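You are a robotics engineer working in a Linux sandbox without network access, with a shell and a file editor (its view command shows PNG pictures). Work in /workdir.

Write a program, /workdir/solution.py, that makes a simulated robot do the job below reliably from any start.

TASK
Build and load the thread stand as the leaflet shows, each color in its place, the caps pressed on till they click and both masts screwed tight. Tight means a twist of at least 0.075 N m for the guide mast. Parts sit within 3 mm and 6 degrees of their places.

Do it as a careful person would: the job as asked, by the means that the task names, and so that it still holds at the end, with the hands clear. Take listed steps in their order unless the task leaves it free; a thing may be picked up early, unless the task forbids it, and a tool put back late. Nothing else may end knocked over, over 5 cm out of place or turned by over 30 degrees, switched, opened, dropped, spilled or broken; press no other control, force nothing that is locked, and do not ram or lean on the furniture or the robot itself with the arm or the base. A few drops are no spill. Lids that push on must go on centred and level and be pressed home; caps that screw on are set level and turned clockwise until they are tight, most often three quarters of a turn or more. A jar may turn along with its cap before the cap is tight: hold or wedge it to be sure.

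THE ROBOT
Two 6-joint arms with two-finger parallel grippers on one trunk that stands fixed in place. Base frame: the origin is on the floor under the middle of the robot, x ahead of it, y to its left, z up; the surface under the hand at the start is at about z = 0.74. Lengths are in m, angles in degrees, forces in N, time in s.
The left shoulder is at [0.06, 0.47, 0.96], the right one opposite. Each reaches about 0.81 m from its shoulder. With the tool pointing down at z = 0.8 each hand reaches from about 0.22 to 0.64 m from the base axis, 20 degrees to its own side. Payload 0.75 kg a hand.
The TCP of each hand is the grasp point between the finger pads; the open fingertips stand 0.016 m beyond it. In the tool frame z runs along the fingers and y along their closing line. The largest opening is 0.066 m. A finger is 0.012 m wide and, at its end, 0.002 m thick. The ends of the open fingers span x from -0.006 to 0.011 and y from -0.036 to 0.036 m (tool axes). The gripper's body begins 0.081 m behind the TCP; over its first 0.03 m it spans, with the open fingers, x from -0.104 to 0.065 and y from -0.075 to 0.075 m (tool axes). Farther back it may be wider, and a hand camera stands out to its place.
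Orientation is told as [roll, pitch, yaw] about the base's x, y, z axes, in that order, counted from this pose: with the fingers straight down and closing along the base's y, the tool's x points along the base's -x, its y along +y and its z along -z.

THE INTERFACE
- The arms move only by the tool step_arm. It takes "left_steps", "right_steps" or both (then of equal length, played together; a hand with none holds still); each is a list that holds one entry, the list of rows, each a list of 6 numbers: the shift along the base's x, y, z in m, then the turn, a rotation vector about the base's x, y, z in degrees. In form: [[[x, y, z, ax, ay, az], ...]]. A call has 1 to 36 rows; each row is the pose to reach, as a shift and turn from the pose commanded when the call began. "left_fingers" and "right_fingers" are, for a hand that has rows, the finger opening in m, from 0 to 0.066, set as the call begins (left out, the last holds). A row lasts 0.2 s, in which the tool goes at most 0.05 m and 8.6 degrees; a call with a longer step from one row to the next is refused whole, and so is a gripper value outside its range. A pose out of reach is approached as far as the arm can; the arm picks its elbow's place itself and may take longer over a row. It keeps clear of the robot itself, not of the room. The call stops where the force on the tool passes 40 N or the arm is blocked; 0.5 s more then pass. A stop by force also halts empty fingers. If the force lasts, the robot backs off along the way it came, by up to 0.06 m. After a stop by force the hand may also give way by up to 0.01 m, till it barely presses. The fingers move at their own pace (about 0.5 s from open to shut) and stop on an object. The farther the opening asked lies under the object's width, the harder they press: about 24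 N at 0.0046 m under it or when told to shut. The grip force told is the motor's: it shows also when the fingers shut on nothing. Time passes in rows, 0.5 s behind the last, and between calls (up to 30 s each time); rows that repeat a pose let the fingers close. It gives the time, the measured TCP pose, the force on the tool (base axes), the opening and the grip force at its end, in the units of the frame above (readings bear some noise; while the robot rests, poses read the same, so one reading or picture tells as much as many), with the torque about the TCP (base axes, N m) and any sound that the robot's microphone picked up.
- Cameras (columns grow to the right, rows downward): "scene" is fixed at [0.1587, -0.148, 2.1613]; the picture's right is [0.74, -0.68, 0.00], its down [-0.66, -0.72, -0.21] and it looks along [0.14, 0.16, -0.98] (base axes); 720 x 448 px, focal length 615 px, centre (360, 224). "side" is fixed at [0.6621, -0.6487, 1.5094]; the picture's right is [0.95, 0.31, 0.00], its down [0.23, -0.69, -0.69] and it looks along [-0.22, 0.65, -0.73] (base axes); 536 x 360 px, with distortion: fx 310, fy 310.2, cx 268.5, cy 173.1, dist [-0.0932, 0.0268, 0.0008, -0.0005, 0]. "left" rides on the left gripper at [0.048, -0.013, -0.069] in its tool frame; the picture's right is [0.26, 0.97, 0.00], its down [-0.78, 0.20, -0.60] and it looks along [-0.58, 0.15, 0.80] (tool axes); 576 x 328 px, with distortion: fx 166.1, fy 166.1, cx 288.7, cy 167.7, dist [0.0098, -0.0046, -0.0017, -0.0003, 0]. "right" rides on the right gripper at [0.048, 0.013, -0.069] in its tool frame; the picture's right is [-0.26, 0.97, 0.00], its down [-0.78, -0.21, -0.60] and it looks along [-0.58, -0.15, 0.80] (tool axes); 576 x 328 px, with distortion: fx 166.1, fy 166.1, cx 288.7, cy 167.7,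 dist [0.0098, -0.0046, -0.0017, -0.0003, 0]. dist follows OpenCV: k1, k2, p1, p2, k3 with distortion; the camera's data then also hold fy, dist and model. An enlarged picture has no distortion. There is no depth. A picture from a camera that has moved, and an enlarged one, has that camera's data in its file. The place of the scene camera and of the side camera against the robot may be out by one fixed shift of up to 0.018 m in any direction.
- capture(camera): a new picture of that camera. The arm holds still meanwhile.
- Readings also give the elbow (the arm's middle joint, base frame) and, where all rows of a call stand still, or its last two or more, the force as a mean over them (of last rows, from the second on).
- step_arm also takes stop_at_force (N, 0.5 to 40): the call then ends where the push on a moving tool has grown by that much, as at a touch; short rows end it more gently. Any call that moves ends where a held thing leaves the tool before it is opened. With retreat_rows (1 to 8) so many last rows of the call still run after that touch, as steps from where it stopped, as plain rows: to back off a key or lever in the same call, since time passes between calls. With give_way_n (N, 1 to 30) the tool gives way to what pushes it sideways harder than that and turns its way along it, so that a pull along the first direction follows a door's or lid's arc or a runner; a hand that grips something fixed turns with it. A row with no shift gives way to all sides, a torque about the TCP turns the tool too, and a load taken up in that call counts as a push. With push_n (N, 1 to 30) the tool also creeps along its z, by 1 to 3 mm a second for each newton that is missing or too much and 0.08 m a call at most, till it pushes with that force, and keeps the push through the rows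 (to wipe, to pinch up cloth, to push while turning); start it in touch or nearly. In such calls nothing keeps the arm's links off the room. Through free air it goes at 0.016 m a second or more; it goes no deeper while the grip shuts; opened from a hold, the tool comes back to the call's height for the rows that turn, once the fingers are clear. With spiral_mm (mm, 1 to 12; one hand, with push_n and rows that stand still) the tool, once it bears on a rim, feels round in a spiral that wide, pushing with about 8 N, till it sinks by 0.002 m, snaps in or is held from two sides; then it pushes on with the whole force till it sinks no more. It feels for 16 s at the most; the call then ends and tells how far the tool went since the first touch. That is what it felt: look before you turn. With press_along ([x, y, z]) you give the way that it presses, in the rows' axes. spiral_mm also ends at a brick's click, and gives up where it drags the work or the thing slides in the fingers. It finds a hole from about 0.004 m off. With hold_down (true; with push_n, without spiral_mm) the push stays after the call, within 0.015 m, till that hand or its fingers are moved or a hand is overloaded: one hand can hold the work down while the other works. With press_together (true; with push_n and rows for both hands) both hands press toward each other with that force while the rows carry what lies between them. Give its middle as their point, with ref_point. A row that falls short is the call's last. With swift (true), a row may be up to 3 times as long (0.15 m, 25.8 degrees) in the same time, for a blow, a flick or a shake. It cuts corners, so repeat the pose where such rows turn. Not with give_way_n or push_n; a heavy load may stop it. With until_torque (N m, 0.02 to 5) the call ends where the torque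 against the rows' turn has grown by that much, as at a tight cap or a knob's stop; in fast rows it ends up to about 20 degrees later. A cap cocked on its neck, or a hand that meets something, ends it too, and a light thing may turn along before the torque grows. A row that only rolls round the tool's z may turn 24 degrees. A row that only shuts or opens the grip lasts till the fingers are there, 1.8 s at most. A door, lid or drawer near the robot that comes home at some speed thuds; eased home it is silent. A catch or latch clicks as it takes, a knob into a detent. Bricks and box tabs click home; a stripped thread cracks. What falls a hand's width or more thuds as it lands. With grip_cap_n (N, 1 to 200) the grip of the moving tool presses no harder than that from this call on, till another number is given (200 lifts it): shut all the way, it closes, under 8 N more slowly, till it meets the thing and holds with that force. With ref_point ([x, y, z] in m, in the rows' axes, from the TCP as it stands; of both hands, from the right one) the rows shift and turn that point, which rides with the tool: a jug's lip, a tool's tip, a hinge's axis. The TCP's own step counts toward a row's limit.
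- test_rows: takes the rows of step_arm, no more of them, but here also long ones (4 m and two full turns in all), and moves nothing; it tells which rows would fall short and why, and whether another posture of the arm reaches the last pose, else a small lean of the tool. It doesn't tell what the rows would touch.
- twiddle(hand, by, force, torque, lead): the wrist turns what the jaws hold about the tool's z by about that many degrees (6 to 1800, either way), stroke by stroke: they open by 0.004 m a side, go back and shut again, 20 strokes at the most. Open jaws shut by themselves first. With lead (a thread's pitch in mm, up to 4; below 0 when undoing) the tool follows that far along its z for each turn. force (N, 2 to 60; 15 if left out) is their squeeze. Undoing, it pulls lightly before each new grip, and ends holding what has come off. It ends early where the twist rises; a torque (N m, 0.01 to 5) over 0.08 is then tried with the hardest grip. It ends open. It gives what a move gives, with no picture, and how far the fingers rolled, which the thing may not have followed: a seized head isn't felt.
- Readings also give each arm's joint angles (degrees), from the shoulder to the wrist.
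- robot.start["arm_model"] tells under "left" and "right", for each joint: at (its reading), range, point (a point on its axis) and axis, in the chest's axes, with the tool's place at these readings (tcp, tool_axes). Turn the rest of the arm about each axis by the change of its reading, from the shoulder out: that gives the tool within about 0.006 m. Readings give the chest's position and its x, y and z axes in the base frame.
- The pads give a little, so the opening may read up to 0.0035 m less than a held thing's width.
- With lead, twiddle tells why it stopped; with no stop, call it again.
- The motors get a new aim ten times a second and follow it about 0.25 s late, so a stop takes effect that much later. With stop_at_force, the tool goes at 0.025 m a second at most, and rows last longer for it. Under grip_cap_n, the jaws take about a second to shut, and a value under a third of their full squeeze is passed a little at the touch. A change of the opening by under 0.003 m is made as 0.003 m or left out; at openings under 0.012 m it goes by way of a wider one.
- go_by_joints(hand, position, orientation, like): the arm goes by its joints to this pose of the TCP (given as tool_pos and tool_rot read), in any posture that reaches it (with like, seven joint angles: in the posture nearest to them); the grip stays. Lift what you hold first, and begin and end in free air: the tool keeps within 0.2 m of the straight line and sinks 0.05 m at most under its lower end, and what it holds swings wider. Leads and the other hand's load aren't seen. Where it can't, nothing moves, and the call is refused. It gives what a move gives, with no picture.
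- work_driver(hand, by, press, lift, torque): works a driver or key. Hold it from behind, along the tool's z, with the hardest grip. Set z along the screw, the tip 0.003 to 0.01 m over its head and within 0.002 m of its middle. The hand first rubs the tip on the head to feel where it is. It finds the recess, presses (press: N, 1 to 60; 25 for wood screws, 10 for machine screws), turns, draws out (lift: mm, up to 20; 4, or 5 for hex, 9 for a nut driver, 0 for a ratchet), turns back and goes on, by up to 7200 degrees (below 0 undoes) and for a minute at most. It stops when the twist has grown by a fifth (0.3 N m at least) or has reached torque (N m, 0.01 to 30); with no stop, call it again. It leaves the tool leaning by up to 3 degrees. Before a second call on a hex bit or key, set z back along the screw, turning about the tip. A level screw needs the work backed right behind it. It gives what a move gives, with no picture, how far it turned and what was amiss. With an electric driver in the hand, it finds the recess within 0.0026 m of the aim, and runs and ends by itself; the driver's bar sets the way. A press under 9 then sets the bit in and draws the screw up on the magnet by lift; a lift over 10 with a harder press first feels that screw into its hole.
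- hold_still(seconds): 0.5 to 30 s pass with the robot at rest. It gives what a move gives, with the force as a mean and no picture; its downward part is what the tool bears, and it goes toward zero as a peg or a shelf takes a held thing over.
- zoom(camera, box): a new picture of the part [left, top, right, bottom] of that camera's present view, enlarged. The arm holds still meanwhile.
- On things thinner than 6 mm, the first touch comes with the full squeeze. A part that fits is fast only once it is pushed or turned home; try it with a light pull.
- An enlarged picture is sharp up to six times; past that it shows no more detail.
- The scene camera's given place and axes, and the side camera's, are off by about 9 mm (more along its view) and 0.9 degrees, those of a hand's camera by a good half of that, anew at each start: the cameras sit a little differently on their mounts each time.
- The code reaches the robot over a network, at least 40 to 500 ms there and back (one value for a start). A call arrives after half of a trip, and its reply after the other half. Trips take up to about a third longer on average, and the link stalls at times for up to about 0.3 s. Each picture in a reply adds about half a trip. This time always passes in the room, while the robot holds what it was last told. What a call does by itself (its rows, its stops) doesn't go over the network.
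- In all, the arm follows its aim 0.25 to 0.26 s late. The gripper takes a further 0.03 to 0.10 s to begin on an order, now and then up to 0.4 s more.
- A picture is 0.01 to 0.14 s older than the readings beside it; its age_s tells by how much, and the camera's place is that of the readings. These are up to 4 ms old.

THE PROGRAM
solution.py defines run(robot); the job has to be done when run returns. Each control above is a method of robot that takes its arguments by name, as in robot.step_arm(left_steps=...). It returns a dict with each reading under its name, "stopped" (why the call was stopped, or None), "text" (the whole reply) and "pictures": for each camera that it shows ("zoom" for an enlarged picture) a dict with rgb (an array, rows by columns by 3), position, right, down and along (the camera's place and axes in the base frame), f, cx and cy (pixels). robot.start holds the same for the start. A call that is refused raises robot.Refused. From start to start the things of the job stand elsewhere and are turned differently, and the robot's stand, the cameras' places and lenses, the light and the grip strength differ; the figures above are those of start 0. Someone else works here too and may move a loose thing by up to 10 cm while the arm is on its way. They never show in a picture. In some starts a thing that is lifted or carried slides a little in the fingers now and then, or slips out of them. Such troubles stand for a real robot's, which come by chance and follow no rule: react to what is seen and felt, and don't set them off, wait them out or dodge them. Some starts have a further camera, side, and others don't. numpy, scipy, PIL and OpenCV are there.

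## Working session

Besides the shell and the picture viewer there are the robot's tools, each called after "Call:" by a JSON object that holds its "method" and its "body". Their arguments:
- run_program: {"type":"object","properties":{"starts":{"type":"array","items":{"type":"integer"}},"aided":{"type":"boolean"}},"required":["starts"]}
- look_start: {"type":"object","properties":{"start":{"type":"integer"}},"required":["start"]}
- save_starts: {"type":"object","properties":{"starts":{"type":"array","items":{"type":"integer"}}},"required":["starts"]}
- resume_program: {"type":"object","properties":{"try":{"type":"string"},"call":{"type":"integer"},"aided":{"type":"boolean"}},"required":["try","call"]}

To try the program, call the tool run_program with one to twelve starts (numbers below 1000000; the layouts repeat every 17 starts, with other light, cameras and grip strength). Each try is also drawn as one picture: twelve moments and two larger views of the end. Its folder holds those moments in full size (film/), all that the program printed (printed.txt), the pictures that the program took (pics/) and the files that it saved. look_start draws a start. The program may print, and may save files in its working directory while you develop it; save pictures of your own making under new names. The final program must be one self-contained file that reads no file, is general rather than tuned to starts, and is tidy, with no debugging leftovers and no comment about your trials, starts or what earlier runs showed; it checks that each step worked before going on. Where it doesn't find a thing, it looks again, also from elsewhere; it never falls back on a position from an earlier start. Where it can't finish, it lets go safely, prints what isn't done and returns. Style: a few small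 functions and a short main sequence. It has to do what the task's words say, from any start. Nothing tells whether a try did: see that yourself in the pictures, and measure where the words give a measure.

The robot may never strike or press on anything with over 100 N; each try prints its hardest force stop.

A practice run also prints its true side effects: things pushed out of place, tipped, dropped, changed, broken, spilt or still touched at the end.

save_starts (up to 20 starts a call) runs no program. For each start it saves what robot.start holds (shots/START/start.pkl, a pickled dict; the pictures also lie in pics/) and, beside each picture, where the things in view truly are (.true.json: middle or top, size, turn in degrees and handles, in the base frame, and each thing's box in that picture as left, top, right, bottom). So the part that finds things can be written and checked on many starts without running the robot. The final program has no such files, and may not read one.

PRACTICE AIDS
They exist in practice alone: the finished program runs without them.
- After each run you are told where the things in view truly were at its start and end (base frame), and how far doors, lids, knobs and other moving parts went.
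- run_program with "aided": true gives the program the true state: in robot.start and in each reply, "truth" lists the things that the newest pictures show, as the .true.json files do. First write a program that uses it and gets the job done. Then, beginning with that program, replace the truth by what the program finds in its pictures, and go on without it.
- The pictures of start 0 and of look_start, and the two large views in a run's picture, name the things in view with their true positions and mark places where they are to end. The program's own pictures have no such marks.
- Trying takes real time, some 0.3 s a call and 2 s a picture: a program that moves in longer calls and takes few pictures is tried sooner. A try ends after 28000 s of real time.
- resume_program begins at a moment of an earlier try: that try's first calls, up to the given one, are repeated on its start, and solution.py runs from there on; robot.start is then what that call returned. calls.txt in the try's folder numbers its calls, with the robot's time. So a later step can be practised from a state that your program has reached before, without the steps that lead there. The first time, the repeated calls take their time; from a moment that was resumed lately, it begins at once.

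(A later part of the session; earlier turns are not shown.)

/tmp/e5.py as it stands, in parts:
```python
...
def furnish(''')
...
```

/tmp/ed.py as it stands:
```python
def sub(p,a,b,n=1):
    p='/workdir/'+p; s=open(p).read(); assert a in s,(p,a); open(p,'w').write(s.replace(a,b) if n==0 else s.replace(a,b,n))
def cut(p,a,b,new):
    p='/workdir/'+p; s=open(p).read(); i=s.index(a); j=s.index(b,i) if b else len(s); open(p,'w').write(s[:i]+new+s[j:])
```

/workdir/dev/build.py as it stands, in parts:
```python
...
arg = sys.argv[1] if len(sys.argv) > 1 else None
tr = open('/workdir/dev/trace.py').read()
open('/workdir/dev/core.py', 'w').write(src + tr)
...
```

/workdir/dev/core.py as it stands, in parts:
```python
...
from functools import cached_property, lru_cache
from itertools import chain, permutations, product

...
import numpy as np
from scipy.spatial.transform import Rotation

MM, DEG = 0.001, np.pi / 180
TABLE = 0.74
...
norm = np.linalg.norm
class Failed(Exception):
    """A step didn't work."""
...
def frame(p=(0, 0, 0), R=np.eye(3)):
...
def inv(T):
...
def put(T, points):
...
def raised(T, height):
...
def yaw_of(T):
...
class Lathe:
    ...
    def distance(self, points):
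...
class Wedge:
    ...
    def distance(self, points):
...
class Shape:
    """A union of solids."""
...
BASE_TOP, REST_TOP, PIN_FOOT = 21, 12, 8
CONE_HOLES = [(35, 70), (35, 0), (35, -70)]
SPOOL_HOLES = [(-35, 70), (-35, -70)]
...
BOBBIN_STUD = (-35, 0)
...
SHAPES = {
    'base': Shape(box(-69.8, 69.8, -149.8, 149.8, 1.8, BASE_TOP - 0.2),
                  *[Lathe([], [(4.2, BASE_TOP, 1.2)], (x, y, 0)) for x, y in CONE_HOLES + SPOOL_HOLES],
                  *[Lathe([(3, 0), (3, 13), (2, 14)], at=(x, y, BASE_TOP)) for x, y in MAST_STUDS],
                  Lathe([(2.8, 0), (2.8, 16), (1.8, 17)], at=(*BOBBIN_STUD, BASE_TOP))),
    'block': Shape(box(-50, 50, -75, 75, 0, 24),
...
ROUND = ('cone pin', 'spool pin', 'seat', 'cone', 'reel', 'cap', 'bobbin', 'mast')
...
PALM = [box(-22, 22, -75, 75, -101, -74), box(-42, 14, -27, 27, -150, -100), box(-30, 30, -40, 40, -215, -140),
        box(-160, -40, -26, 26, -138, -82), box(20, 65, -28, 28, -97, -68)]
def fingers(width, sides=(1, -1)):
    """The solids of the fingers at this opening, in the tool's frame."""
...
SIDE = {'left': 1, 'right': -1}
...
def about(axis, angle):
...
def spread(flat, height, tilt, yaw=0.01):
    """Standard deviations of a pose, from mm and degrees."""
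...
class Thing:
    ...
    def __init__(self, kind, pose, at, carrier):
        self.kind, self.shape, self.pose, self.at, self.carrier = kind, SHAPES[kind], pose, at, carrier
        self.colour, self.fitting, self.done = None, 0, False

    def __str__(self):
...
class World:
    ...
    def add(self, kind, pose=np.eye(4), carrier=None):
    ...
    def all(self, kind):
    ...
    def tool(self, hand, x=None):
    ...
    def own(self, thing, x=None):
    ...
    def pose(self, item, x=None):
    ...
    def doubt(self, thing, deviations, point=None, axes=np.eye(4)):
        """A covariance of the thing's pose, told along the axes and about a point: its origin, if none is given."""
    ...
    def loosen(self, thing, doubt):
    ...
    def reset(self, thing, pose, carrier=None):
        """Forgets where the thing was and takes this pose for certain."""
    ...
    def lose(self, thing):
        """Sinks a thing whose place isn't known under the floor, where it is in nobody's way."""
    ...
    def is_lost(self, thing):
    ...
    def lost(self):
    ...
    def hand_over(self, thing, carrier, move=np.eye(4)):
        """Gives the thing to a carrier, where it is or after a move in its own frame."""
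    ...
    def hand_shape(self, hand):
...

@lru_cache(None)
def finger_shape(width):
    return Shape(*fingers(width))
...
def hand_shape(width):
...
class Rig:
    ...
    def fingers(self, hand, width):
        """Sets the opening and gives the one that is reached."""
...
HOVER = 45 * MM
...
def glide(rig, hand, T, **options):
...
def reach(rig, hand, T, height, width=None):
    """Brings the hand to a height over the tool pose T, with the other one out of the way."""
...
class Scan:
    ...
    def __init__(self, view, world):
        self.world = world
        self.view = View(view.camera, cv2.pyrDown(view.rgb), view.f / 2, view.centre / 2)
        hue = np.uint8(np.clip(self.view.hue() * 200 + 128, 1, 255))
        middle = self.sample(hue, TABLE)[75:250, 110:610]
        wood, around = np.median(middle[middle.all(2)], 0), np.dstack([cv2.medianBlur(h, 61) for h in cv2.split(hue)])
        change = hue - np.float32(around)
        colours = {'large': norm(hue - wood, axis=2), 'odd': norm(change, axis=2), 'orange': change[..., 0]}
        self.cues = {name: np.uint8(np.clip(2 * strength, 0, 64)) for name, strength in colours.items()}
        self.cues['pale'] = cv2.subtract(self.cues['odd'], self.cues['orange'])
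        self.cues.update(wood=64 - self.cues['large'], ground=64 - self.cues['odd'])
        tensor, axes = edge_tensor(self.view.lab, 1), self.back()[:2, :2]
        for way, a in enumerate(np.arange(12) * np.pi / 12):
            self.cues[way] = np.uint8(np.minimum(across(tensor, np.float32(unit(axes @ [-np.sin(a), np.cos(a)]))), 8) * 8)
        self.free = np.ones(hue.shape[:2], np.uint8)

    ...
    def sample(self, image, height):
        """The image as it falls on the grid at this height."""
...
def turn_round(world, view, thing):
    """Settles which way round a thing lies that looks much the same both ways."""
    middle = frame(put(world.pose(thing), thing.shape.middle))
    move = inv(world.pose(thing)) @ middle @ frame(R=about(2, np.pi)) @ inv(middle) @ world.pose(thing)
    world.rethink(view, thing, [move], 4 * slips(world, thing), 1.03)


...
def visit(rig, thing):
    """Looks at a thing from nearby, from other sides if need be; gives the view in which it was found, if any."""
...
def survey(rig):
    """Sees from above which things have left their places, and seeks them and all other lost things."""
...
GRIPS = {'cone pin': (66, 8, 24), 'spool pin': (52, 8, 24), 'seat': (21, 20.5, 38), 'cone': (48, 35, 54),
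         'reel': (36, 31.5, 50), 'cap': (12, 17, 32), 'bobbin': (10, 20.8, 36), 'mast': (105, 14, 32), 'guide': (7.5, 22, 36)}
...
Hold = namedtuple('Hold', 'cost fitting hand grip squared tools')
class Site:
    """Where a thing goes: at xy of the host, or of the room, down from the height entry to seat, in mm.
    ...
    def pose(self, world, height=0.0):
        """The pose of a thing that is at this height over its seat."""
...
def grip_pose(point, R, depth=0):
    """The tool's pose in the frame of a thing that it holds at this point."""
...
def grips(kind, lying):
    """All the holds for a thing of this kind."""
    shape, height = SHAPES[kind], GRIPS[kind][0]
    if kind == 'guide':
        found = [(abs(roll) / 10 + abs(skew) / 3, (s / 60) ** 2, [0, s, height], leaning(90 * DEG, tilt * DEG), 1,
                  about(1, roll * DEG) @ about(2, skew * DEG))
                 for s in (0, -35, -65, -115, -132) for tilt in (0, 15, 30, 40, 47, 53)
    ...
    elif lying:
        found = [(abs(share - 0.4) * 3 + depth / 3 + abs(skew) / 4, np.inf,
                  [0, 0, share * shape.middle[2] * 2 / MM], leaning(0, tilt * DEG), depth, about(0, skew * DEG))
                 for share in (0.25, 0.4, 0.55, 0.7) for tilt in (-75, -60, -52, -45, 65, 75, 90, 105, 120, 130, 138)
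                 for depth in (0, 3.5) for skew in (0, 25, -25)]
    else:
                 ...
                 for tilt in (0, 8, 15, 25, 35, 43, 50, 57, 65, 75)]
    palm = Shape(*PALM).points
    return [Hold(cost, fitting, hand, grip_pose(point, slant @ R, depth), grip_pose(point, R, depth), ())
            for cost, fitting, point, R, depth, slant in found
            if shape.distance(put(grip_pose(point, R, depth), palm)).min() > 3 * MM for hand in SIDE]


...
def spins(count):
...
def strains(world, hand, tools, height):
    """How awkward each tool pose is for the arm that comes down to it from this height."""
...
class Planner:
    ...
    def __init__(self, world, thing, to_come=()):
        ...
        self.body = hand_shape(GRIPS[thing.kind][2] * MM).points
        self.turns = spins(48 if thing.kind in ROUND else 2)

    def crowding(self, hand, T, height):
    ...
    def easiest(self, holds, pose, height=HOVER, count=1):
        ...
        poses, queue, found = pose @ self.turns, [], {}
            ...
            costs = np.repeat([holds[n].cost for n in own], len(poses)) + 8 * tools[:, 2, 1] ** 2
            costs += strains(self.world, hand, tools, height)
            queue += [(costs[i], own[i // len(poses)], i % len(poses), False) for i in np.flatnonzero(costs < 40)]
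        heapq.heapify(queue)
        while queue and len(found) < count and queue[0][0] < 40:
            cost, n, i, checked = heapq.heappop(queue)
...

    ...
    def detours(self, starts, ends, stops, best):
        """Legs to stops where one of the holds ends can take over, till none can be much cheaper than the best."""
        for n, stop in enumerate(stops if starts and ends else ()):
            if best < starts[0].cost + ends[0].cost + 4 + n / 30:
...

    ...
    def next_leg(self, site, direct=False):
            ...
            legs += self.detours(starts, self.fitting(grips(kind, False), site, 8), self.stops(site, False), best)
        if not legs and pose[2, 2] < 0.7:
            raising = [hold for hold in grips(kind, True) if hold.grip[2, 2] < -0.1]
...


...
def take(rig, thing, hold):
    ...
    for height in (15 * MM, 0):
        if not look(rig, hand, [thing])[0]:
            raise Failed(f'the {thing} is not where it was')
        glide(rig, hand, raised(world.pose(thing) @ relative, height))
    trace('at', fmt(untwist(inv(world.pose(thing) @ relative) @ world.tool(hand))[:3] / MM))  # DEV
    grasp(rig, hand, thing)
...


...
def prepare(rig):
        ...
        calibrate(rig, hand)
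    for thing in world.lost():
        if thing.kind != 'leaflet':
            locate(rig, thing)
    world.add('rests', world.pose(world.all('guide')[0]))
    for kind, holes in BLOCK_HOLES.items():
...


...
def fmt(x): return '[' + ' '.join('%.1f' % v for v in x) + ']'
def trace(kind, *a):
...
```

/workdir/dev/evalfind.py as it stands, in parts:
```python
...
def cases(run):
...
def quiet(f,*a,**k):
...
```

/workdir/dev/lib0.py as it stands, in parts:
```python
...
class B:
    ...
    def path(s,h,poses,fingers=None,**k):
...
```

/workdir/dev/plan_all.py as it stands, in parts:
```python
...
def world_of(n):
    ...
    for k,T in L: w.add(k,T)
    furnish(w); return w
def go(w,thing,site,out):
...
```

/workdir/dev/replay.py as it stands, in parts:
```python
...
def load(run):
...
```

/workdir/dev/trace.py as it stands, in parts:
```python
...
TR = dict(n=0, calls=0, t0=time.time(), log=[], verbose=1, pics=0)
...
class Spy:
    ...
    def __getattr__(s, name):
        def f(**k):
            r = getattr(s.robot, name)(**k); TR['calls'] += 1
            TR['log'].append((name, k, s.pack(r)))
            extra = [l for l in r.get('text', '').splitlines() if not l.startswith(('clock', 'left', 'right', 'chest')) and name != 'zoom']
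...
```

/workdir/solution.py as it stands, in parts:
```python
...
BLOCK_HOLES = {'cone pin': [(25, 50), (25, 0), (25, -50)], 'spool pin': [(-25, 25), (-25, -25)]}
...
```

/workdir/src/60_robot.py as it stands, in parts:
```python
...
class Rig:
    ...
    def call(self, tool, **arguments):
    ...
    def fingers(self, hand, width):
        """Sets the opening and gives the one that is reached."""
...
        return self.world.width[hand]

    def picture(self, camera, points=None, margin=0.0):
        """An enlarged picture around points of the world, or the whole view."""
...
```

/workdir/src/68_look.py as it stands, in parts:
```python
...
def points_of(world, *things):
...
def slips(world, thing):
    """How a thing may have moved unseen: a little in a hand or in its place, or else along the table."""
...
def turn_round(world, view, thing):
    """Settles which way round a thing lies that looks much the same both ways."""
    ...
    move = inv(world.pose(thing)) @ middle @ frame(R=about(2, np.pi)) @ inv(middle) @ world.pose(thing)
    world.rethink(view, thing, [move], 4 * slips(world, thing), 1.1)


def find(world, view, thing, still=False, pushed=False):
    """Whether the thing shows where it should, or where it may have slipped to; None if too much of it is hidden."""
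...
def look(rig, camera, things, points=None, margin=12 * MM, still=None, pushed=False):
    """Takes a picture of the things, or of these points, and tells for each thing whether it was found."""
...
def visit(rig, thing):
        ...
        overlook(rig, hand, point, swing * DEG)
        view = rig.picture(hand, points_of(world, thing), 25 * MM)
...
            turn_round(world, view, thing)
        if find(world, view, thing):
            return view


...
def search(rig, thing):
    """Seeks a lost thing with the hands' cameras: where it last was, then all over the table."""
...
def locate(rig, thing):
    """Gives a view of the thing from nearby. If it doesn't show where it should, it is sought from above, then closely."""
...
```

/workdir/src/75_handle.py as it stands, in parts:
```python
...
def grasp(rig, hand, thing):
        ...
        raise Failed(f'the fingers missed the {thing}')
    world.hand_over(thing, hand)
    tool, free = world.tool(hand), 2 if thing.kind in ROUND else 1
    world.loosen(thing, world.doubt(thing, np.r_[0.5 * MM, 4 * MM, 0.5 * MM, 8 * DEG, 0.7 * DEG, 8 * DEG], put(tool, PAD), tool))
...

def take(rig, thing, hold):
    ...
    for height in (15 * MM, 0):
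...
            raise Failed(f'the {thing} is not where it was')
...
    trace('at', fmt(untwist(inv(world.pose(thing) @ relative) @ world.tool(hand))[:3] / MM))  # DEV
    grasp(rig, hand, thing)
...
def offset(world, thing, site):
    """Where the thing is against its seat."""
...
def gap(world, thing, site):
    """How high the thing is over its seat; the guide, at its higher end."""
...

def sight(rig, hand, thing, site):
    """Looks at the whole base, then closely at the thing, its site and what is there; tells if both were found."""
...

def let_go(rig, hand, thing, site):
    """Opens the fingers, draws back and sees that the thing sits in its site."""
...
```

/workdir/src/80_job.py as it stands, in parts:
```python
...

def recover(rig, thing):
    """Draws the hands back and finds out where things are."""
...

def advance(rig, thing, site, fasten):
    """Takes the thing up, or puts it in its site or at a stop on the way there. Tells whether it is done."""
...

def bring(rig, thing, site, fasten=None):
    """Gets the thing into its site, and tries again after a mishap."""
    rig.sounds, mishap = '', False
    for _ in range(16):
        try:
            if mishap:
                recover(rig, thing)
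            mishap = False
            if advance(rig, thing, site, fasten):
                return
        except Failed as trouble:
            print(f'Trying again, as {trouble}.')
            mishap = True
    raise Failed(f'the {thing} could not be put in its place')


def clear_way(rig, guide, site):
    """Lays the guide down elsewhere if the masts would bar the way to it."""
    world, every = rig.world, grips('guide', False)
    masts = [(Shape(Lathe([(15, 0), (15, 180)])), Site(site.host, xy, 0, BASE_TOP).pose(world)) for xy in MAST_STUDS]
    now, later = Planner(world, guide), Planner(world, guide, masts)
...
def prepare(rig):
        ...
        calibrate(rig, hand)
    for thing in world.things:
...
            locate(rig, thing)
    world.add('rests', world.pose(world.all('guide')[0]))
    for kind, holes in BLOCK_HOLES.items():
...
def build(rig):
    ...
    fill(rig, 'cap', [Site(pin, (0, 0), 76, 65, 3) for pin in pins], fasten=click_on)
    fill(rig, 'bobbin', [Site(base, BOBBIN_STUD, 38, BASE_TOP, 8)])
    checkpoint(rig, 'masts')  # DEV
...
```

```bash
cd /workdir; cat > /tmp/e2.py <<'EOF'
exec(open('/tmp/ed.py').read())
# half turns
sub('src/68_look.py',"4 * slips(world, thing), 1.03)","4 * slips(world, thing), 1.1)")
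sub('src/68_look.py',"""        view = rig.picture(hand, points_of(world, thing), 25 * MM)
        if find(world, view, thing):
""","""        view = rig.picture(hand, points_of(world, thing), 25 * MM)
        if not thing.carrier and all(t.carrier is not thing for t in world.things):
            turn_round(world, view, thing)
        if find(world, view, thing):
""")
sub('src/80_job.py',"""    for thing in world.lost():
        if thing.kind != 'leaflet':
            locate(rig, thing)
""","""    for thing in world.things:
        if thing.kind in ('base', 'block', 'mast') or (world.is_lost(thing) and thing.kind != 'leaflet'):
            locate(rig, thing)
""")
# fingers stopped by force
sub('src/60_robot.py',"""        self.call('step_arm', **{hand + '_steps': [[[0.0] * 6] * 3], hand + '_fingers': float(width)})
""","""        if self.call('step_arm', **{hand + '_steps': [[[0.0] * 6] * 3], hand + '_fingers': float(width)})['stopped']:
            raise Failed(f'the {hand} fingers were stopped')
""")
sub('src/75_handle.py',"""        if not look(rig, hand, [thing])[0]:
            raise Failed(f'the {thing} is not where it was')
        glide(rig, hand, raised(world.pose(thing) @ relative, height))
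""","""        if look(rig, hand, [thing])[0] is False:
            raise Failed(f'the {thing} is not where it was')
        T = world.pose(thing) @ relative
        glide(rig, hand, raised(T, max(height, TABLE + 0.5 * MM - put(T, world.hand_shape(hand).points)[:, 2].min())))
""")
EOF
python /tmp/e2.py; grep -h -o "stopped in row [0-9]* ([a-z]* hand): [a-z ]*" runs/*/trace.txt | sed 's/row [0-9]*//; s/left\|right//' | sort | uniq -c; python - <<'EOF'
import pickle,glob,collections
c=collections.Counter()
for f in sorted(glob.glob('/workdir/runs/03[37]*/log.pkl')):
    log=pickle.load(open(f,'rb'))
    for n,a,r in log[1:]:
        if n=='step_arm':
            rows=(a.get('left_steps') or a.get('right_steps'))[0]
            if len(rows)==3 and not any(any(x) for x in rows):
                c[(a.get('left_fingers',a.get('right_fingers'))==0, str(r['stopped'])[:90])]+=1
print(c)
EOF
```

```text
     16 stopped in  ( hand): the force on the tool passed its limit at 
     12 stopped in  ( hand): the held thing left the tool
     21 stopped in  ( hand): the torque grew by the amount asked
Counter({(True, 'None'): 380, (False, 'None'): 321, (True, 'stopped in row 1 (right hand): the force on the tool passed its limit at 62 N (the reading'): 1})
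```

```bash
cd /workdir; python dev/build.py core; python - <<'EOF'
import sys; sys.path.insert(0,'/workdir/dev')
from core import *
print({k:(len(grips(k,False)),len(grips(k,True))) for k in GRIPS})
EOF
cat > /tmp/e3.py <<'EOF'
exec(open('/tmp/ed.py').read())
cut('src/75_handle.py','def sight(','def let_go(','''def sight(rig, hand, thing, site, pushed=False):
    """Looks at the whole base, then closely at the thing, its site and what is there; tells if they are where they should be."""
    world, host = rig.world, site.host
    if not host:
        return look(rig, hand, [thing], pushed=pushed)[0] is not False
    base = host.carrier or host
    if thing.kind == 'guide':
        return any([all(look(rig, camera, [base, *world.all('mast'), thing], pushed=pushed)[::3]) for camera in (hand, 'scene')])
    stack = [host] + [t for t in world.things if t.carrier is host and t.done] if host.carrier else []
    around = site.pose(world, site.depth)[:3, 3] + 30 * MM * np.r_[np.eye(3)[:2], -np.eye(3)]
    *below, found = (look(rig, hand, [base]) +
                     look(rig, hand, [base, *stack, thing], np.vstack([points_of(world, thing), around]), still=base, pushed=pushed))
    return found is not False and (any(below) or False not in below)


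def lower(rig, thing, hold, site):
    """Carries the thing to its site and lets it down into it; anew, and then a little aside, if it comes to stand on the rim."""
    world, hand = rig.world, hold.hand
    turned = inv(site.pose(world, site.short)) @ hold.tools[-1] @ world.own(thing)
    aim = lambda height, aside=np.zeros(3): frame(aside) @ site.pose(world, height) @ turned @ inv(world.own(thing))
    reach(rig, hand, aim(site.depth), HOVER - 5 * MM)
    if not sight(rig, hand, thing, site):
        raise Failed(f'the {thing} or its place is not where it was')
    stroke = max(site.depth - 9 * MM, site.short - 2 * MM)
    for aside in np.outer([0, 0, 1.5, -1.5, 3, -3], about(2, yaw_of(aim(0)))[:, 0] * MM):
        for height in (10 * MM, 7 * MM, 4 * MM):
            glide(rig, hand, aim(site.depth + height, aside))
            sight(rig, hand, thing, site)
            trace('over', fmt(offset(world, thing, site) / MM))  # DEV
            if norm((offset(world, thing, site) - aside)[:2]) < (1.5 * MM if site.host else 5 * MM):
                break
        glide(rig, hand, aim(stroke, aside), touching=True, pace=0.2)
        trace('read', fmt(offset(world, thing, site) / MM), fmt(rig.reading[hand + '_ft_force']))  # DEV
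        sight(rig, hand, thing, site, pushed=gap(world, thing, site) > stroke + 2.5 * MM)
        trace('seen', fmt(offset(world, thing, site) / MM), 'entry %.0f' % (site.depth / MM))  # DEV
        if gap(world, thing, site) < max(site.depth - 4 * MM, site.short + 2 * MM):
            break
        glide(rig, hand, aim(site.depth + 20 * MM))
    else:
        raise Failed(f'the {thing} does not go in')
    if gap(world, thing, site) > site.short + 1.5 * MM:
        glide(rig, hand, aim(site.short - 2 * MM, aside), touching=True, pace=0.2)
        trace('down', fmt(offset(world, thing, site) / MM), fmt(rig.reading[hand + '_ft_force']))  # DEV


''')
sub('src/80_job.py',"Site(base, BOBBIN_STUD, 38, BASE_TOP, 8)","Site(base, BOBBIN_STUD, 39.5, BASE_TOP, 8)")
sub('src/66_survey.py',"""        middle = self.sample(hue, TABLE)[75:250, 110:610]
        wood, around = np.median(middle[middle.all(2)], 0), np.dstack([cv2.medianBlur(h, 61) for h in cv2.split(hue)])
""","""        middle = self.sample(hue, TABLE)[75:250, 110:610]
        wood = np.median(middle[middle.all(2)] if middle.any() else np.vstack(hue), 0)
        around = np.dstack([cv2.medianBlur(h, 61) for h in cv2.split(hue)])
""")
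# planner
sub('src/70_plan.py',"for depth in (0, 3.5) for skew in (0, 25, -25)]","for depth in ((3.5, 6.5, 9) if 'pin' in kind else (0, 3.5)) for skew in (0, 25, -25)]")
sub('src/70_plan.py',"abs(share - 0.4) * 3 + depth / 3 + abs(skew) / 4","abs(share - 0.4) * 3 + depth / 3 + abs(skew) / 4")
sub('src/70_plan.py',"""    palm = Shape(*PALM).points
    return [Hold(cost, fitting, hand, grip_pose(point, slant @ R, depth), grip_pose(point, R, depth), ())
            for cost, fitting, point, R, depth, slant in found
            if shape.distance(put(grip_pose(point, R, depth), palm)).min() > 3 * MM for hand in SIDE]
""","""    return [Hold(cost, fitting, hand, grip_pose(point, slant @ R, depth), grip_pose(point, R, depth), ())
            for cost, fitting, point, R, depth, slant in found
            if fits_in_hand(kind, grip_pose(point, R, depth)) for hand in SIDE]
""")
sub('src/70_plan.py',"""@lru_cache(None)
def grips(""","""def fits_in_hand(kind, grip):
    points = put(inv(grip), SHAPES[kind].points)
    return (min(solid.distance(points).min() for solid in PALM) > 3 * MM and
            finger_shape((GRIPS[kind][1] + 4) * MM).distance(points).min() > 0)


@lru_cache(None)
def grips(""")
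sub('src/70_plan.py',"""        self.turns = spins(48 if thing.kind in ROUND else 2)
""","""        self.corners = self.body[ConvexHull(self.body).vertices]
        self.turns = spins(48 if thing.kind in ROUND else 2)
""")
sub('src/10_geometry.py',"from scipy.spatial.transform","from scipy.spatial import ConvexHull\nfrom scipy.spatial.transform")
sub('src/70_plan.py',"""            costs += strains(self.world, hand, tools, height)
""","""            costs += strains(self.world, hand, tools, height)
            costs += sum(3 * (norm(tools - tool, axis=(1, 2)) < 0.6) for tool in self.thing.failures)
            costs[(tools[:, 2, :3] @ self.corners.T).min(1) + tools[:, 2, 3] < TABLE - 0.5 * MM] = np.inf
""")
sub('src/70_plan.py',"enumerate(stops if starts and ends else ())","enumerate(islice(stops, 150 if starts and ends else 0))")
sub('src/10_geometry.py',"chain, permutations","chain, islice, permutations")
sub('src/70_plan.py',"if not legs and pose[2, 2] < 0.7:","if not legs and kind in ROUND and (pose[2, 2] < 0.7 or self.thing.carrier in SIDE):")
sub('src/50_world.py',"""        self.colour, self.fitting, self.done = None, 0, False
""","""        self.colour, self.done = None, False
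        self.home, self.fitting = None, 0   # the pose and carrier that it was taken from, and its hold's cost at the goal
        self.failures = []                  # tool poses at which something went wrong with it
""")
sub('src/75_handle.py',"""    world.hand_over(thing, hand)
""","""    thing.home = world.own(thing), thing.carrier
    world.hand_over(thing, hand)
""")
cut('src/80_job.py','def recover(','def advance(','''def fell_into_place(rig, thing, site):
    """Whether a dropped thing went into its site, or back to where it came from; if not, it is lost."""
    world, last = rig.world, rig.world.pose(thing)
    for pose, carrier in ((inv(world.pose(site.host)) @ site.pose(world), site.host), thing.home):
        if carrier and norm((world.pose(carrier) @ pose - last)[:2, 3]) < 0.08:
            world.reset(thing, pose, carrier)
            world.loosen(thing, world.doubt(thing, spread(0.5, 3, 1.5)))
            if visit(rig, thing):
                return True
    world.reset(thing, last)
    world.lose(thing)
    return False


def recover(rig, thing, site):
    """Opens the empty hands and finds out where things are."""
    world, opening = rig.world, GRIPS[thing.kind][2] * MM
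    if thing.carrier in SIDE and rig.fingers(thing.carrier, 0) < 3 * MM and fell_into_place(rig, thing, site):
        return
    for hand in SIDE:
        if thing.carrier != hand and world.width[hand] < opening - 3 * MM:
            rig.fingers(hand, opening)
    survey(rig)
    locate(rig, thing.carrier if thing.carrier in world.all('block') else world.all('base')[0])
    if thing.carrier not in SIDE:
        locate(rig, thing)


''')
cut('src/80_job.py','def bring(','def clear_way(','''def bring(rig, thing, site, fasten=None):
    """Gets the thing into its site, and tries again in another way after a mishap."""
    rig.sounds, mishaps, lately = '', 0, False
    for _ in range(20):
        try:
            if lately:
                recover(rig, thing, site)
            lately = False
            if advance(rig, thing, site, fasten):
                return
        except Failed as trouble:
            thing.failures += [rig.world.tool(hand) for hand in SIDE]
            mishaps, lately = mishaps + 1, True
            if mishaps > 6:
                raise
            print(f'Trying again, as {trouble}.')
    raise Failed(f'the {thing} does not get to its place')


''')
EOF
python /tmp/e3.py; python dev/build.py core;  python - <<'EOF'
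import sys; sys.path.insert(0,'/workdir/dev')
from core import *
t0=time.time()
print({k:(len(grips(k,False)),len(grips(k,True))) for k in GRIPS},time.time()-t0)
EOF
```

```text
{'cone pin': (20, 528), 'spool pin': (20, 528), 'seat': (20, 528), 'cone': (20, 528), 'reel': (20, 528), 'cap': (20, 528), 'bobbin': (20, 528), 'mast': (20, 504), 'guide': (2744, 2744)}
{'cone pin': (20, 792), 'spool pin': (20, 792), 'seat': (20, 240), 'cone': (20, 390), 'reel': (20, 528), 'cap': (20, 90), 'bobbin': (20, 528), 'mast': (20, 504), 'guide': (2744, 2744)} 1.339238166809082
```

```bash
cd /workdir; cat > dev/evalphantom.py <<'EOF'
"shares of pins that are not there, and of those that are"
import sys; sys.path.insert(0,'/workdir/dev')
from evalfind import *
import re
ph=[]
for run in sys.argv[1:]:
    n=0
    for L,make in cases(run):
        s=L['world']['things'][L['key'][1]]
        if L['camera']=='scene' or s['kind']!='base' or any(t['done'] for t in L['world']['things']): continue
        n+=1
        if n not in (2,4,6,8): continue
        w,v,t=make(); quiet(find,w,v,t)
        for xy in CONE_HOLES+SPOOL_HOLES:
            w2=copy.copy(w); w2.things=list(w.things); w2.x=w.x.copy(); w2.P=w.P.copy()
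            p=w2.add('cone pin',frame(np.r_[xy,8]*MM),t); w2.loosen(p,w2.doubt(p,spread(0.5,3,1.5)))
            ok,out=quiet(find,w2,v,p)
            m=re.search(r'n(\d+) sh (\S+)',out); ph.append((float(m[2]),int(m[1]),ok))
sh=np.array([p[0] for p in ph]); print(len(sh),np.percentile(sh,[10,50,75,90,95,99]), np.mean([p[2] is True for p in ph]))
EOF
python dev/evalphantom.py 037_start57 037_start65 037_start68 037_start70 037_start71 037_start72 037_start73 037_start75 037_start76 037_start77
python - <<'EOF'
import re,glob,numpy as np
sh=[]
for f in glob.glob('/workdir/runs/03[37]*/trace.txt'):
    L=open(f).read().splitlines()
    for i,l in enumerate(L):
        if re.search(r' left (cone|spool) pin',l):
            m=re.search(r'pin n(\d+) sh (\S+)',L[i-1]); 
            if m: sh.append(float(m[2]))
print(len(sh),np.percentile(sh,[0,2,5,10,25,50,75]))
sh=[]
for f in glob.glob('/workdir/runs/03[37]*/trace.txt'):
    L=open(f).read().splitlines()
    for i,l in enumerate(L):
        if re.search(r'== leg (cone|spool) pin .* goal  t',l):
            for k in L[i+1:i+3]:
                m=re.search(r'pin n(\d+) sh (\S+)',k); 
                if m: sh.append(float(m[2])); break
print(len(sh),np.percentile(sh,[0,2,5,10,25,50,75]))
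EOF
```

```text
200 [0.   0.07 0.1  0.15 0.22 0.3 ] 0.0
64 [0.11   0.2736 0.5415 0.57   0.615  0.695  0.8   ]
67 [0.56   0.6296 0.663  0.676  0.75   0.82   0.9   ]
```

```bash
cd /workdir; cat > /tmp/e4.py <<'EOF'
exec(open('/tmp/ed.py').read())
sub('dev/trace.py',"""            r = getattr(s.robot, name)(**k); TR['calls'] += 1
""","""            if time.time() - TR['t0'] > 4500: raise TimeoutError('dev limit')
            r = getattr(s.robot, name)(**k); TR['calls'] += 1
""")
sub('dev/plan_all.py',"    furnish(w); return w","""    w.add('rests', w.pose(w.all('guide')[0]))
    for kind, holes in BLOCK_HOLES.items():
        for xy in holes: w.add(kind, frame(np.r_[xy, 6] * MM), w.all('block')[0])
    return w
def nearest(w,kind,s): return min([t for t in w.all(kind) if not t.done],key=lambda t:norm(offset(w,t,s)))""")
EOF
python /tmp/e4.py; python dev/build.py; python -m pyflakes solution.py 2>/dev/null | head; pkill xargs; pkill -f dev/looks.py; (python dev/plan_all.py 0 1 2 3 4 5 6 7 8 > /tmp/p1.txt 2>&1 &  python dev/plan_all.py 9 10 11 12 13 14 15 16 > /tmp/p2.txt 2>&1; wait); cat /tmp/p1.txt /tmp/p2.txt
```

```text
1891 lines
0 9s mtR75@70:1r7>L25@105:0 mtR65@70:1>R25@105:0 geL15@-132:5r20>L15@-35:1
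1 12s ceL65:1>R15:1 ceR65:11 mtR75@96:3r7>L25@105:0 mtR65@70:1>R25@105:0 geR15@-115:7r-10
2 10s mtR75@70:2>L25@105:0 mtR65@70:1>R25@105:0 geR15@-132:5r-20>L15@-65:2
3 12s stL8:0>R25:1 ceL15:0>R25:1 mtR-60@122:3>L25@105:0 mtR75@70:1>R25@105:0 geL47@-116:7
4 12s bnR35:2>R25:3 mtR90@70:2r-7>L25@105:0 mtR65@70:1>R25@105:0 geL47@-133:3>R30@-36:1
5 14s stL43:1>R15:1 ceL65:1>R15:1 ceL43:1>R15:1 rlL43:1>R15:1 mtR-45@70:2r-7>L25@105:0 mtR90@96:2>R25@105:0 geR15@-65:4r-10
6 11s ceL65:0>R15:1 ceL57:11 mtR75@96:3r7>L25@105:0 mtR75@70:1r7>R25@105:0 geR40@-116:7
7 9s mtR75@70:2>L25@105:0 mtR-45@70:2r-7>R25@105:0 geR30@-132:3r-10>L47@-1:1
8 14s ceL43:2>R15:1 rlL65:1>R15:1 mtR65@70:2>L25@105:0 mtR65@70:1>R25@105:0 geR30@-66:6
9 11s ceL35:1>R15:1 mtR-45@70:3r-7>L25@105:0 mtR65@70:1>R25@105:0 geR30@-66:4r-10
10 9s ceL65:0>R15:1 mtR75@71:7r22>L25@105:0 mtR90@70:4r-7>R25@105:0 geR30@-66:6r-10
11 9s mtR90@70:3r15>L25@105:0 mtR65@70:0>R25@105:0 geL15@-132:5r20>L15@-115:6
12 9s mtR90@70:6r-30>L25@105:0 mtR75@70:1>R25@105:0 geR30@-132:4r-10>L53@-66:3
13 10s ceL0:0>R35:1 mtR75@70:1>L25@105:0 mtR138@41:12r-30>R75@70:1r7>R25@105:0 geR30@-116:10r-20
14 14s stL35:1>R15:1 ceL43:2>R15:1 ceL50:1>R15:1 rlL65:1>R15:1 mtR75@70:1>R35@105:1 mtR75@70:1>R25@105:0 geR30@-116:10r-20
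15 13s stL8:0>R25:1 mtR-60@122:3>L25@105:0 mtR75@70:1>R25@105:0 geR30@-132:4r-10>R15@-65:2
16 20s stL57:1>R25:1 ceL65:0>R25:1 ceL35:1>R25:1 mtR130@44:3(9s)>L90@70:2r-7>L35@105:1 mtR75@70:1>R25@105:0 **guide FAIL 0**
```

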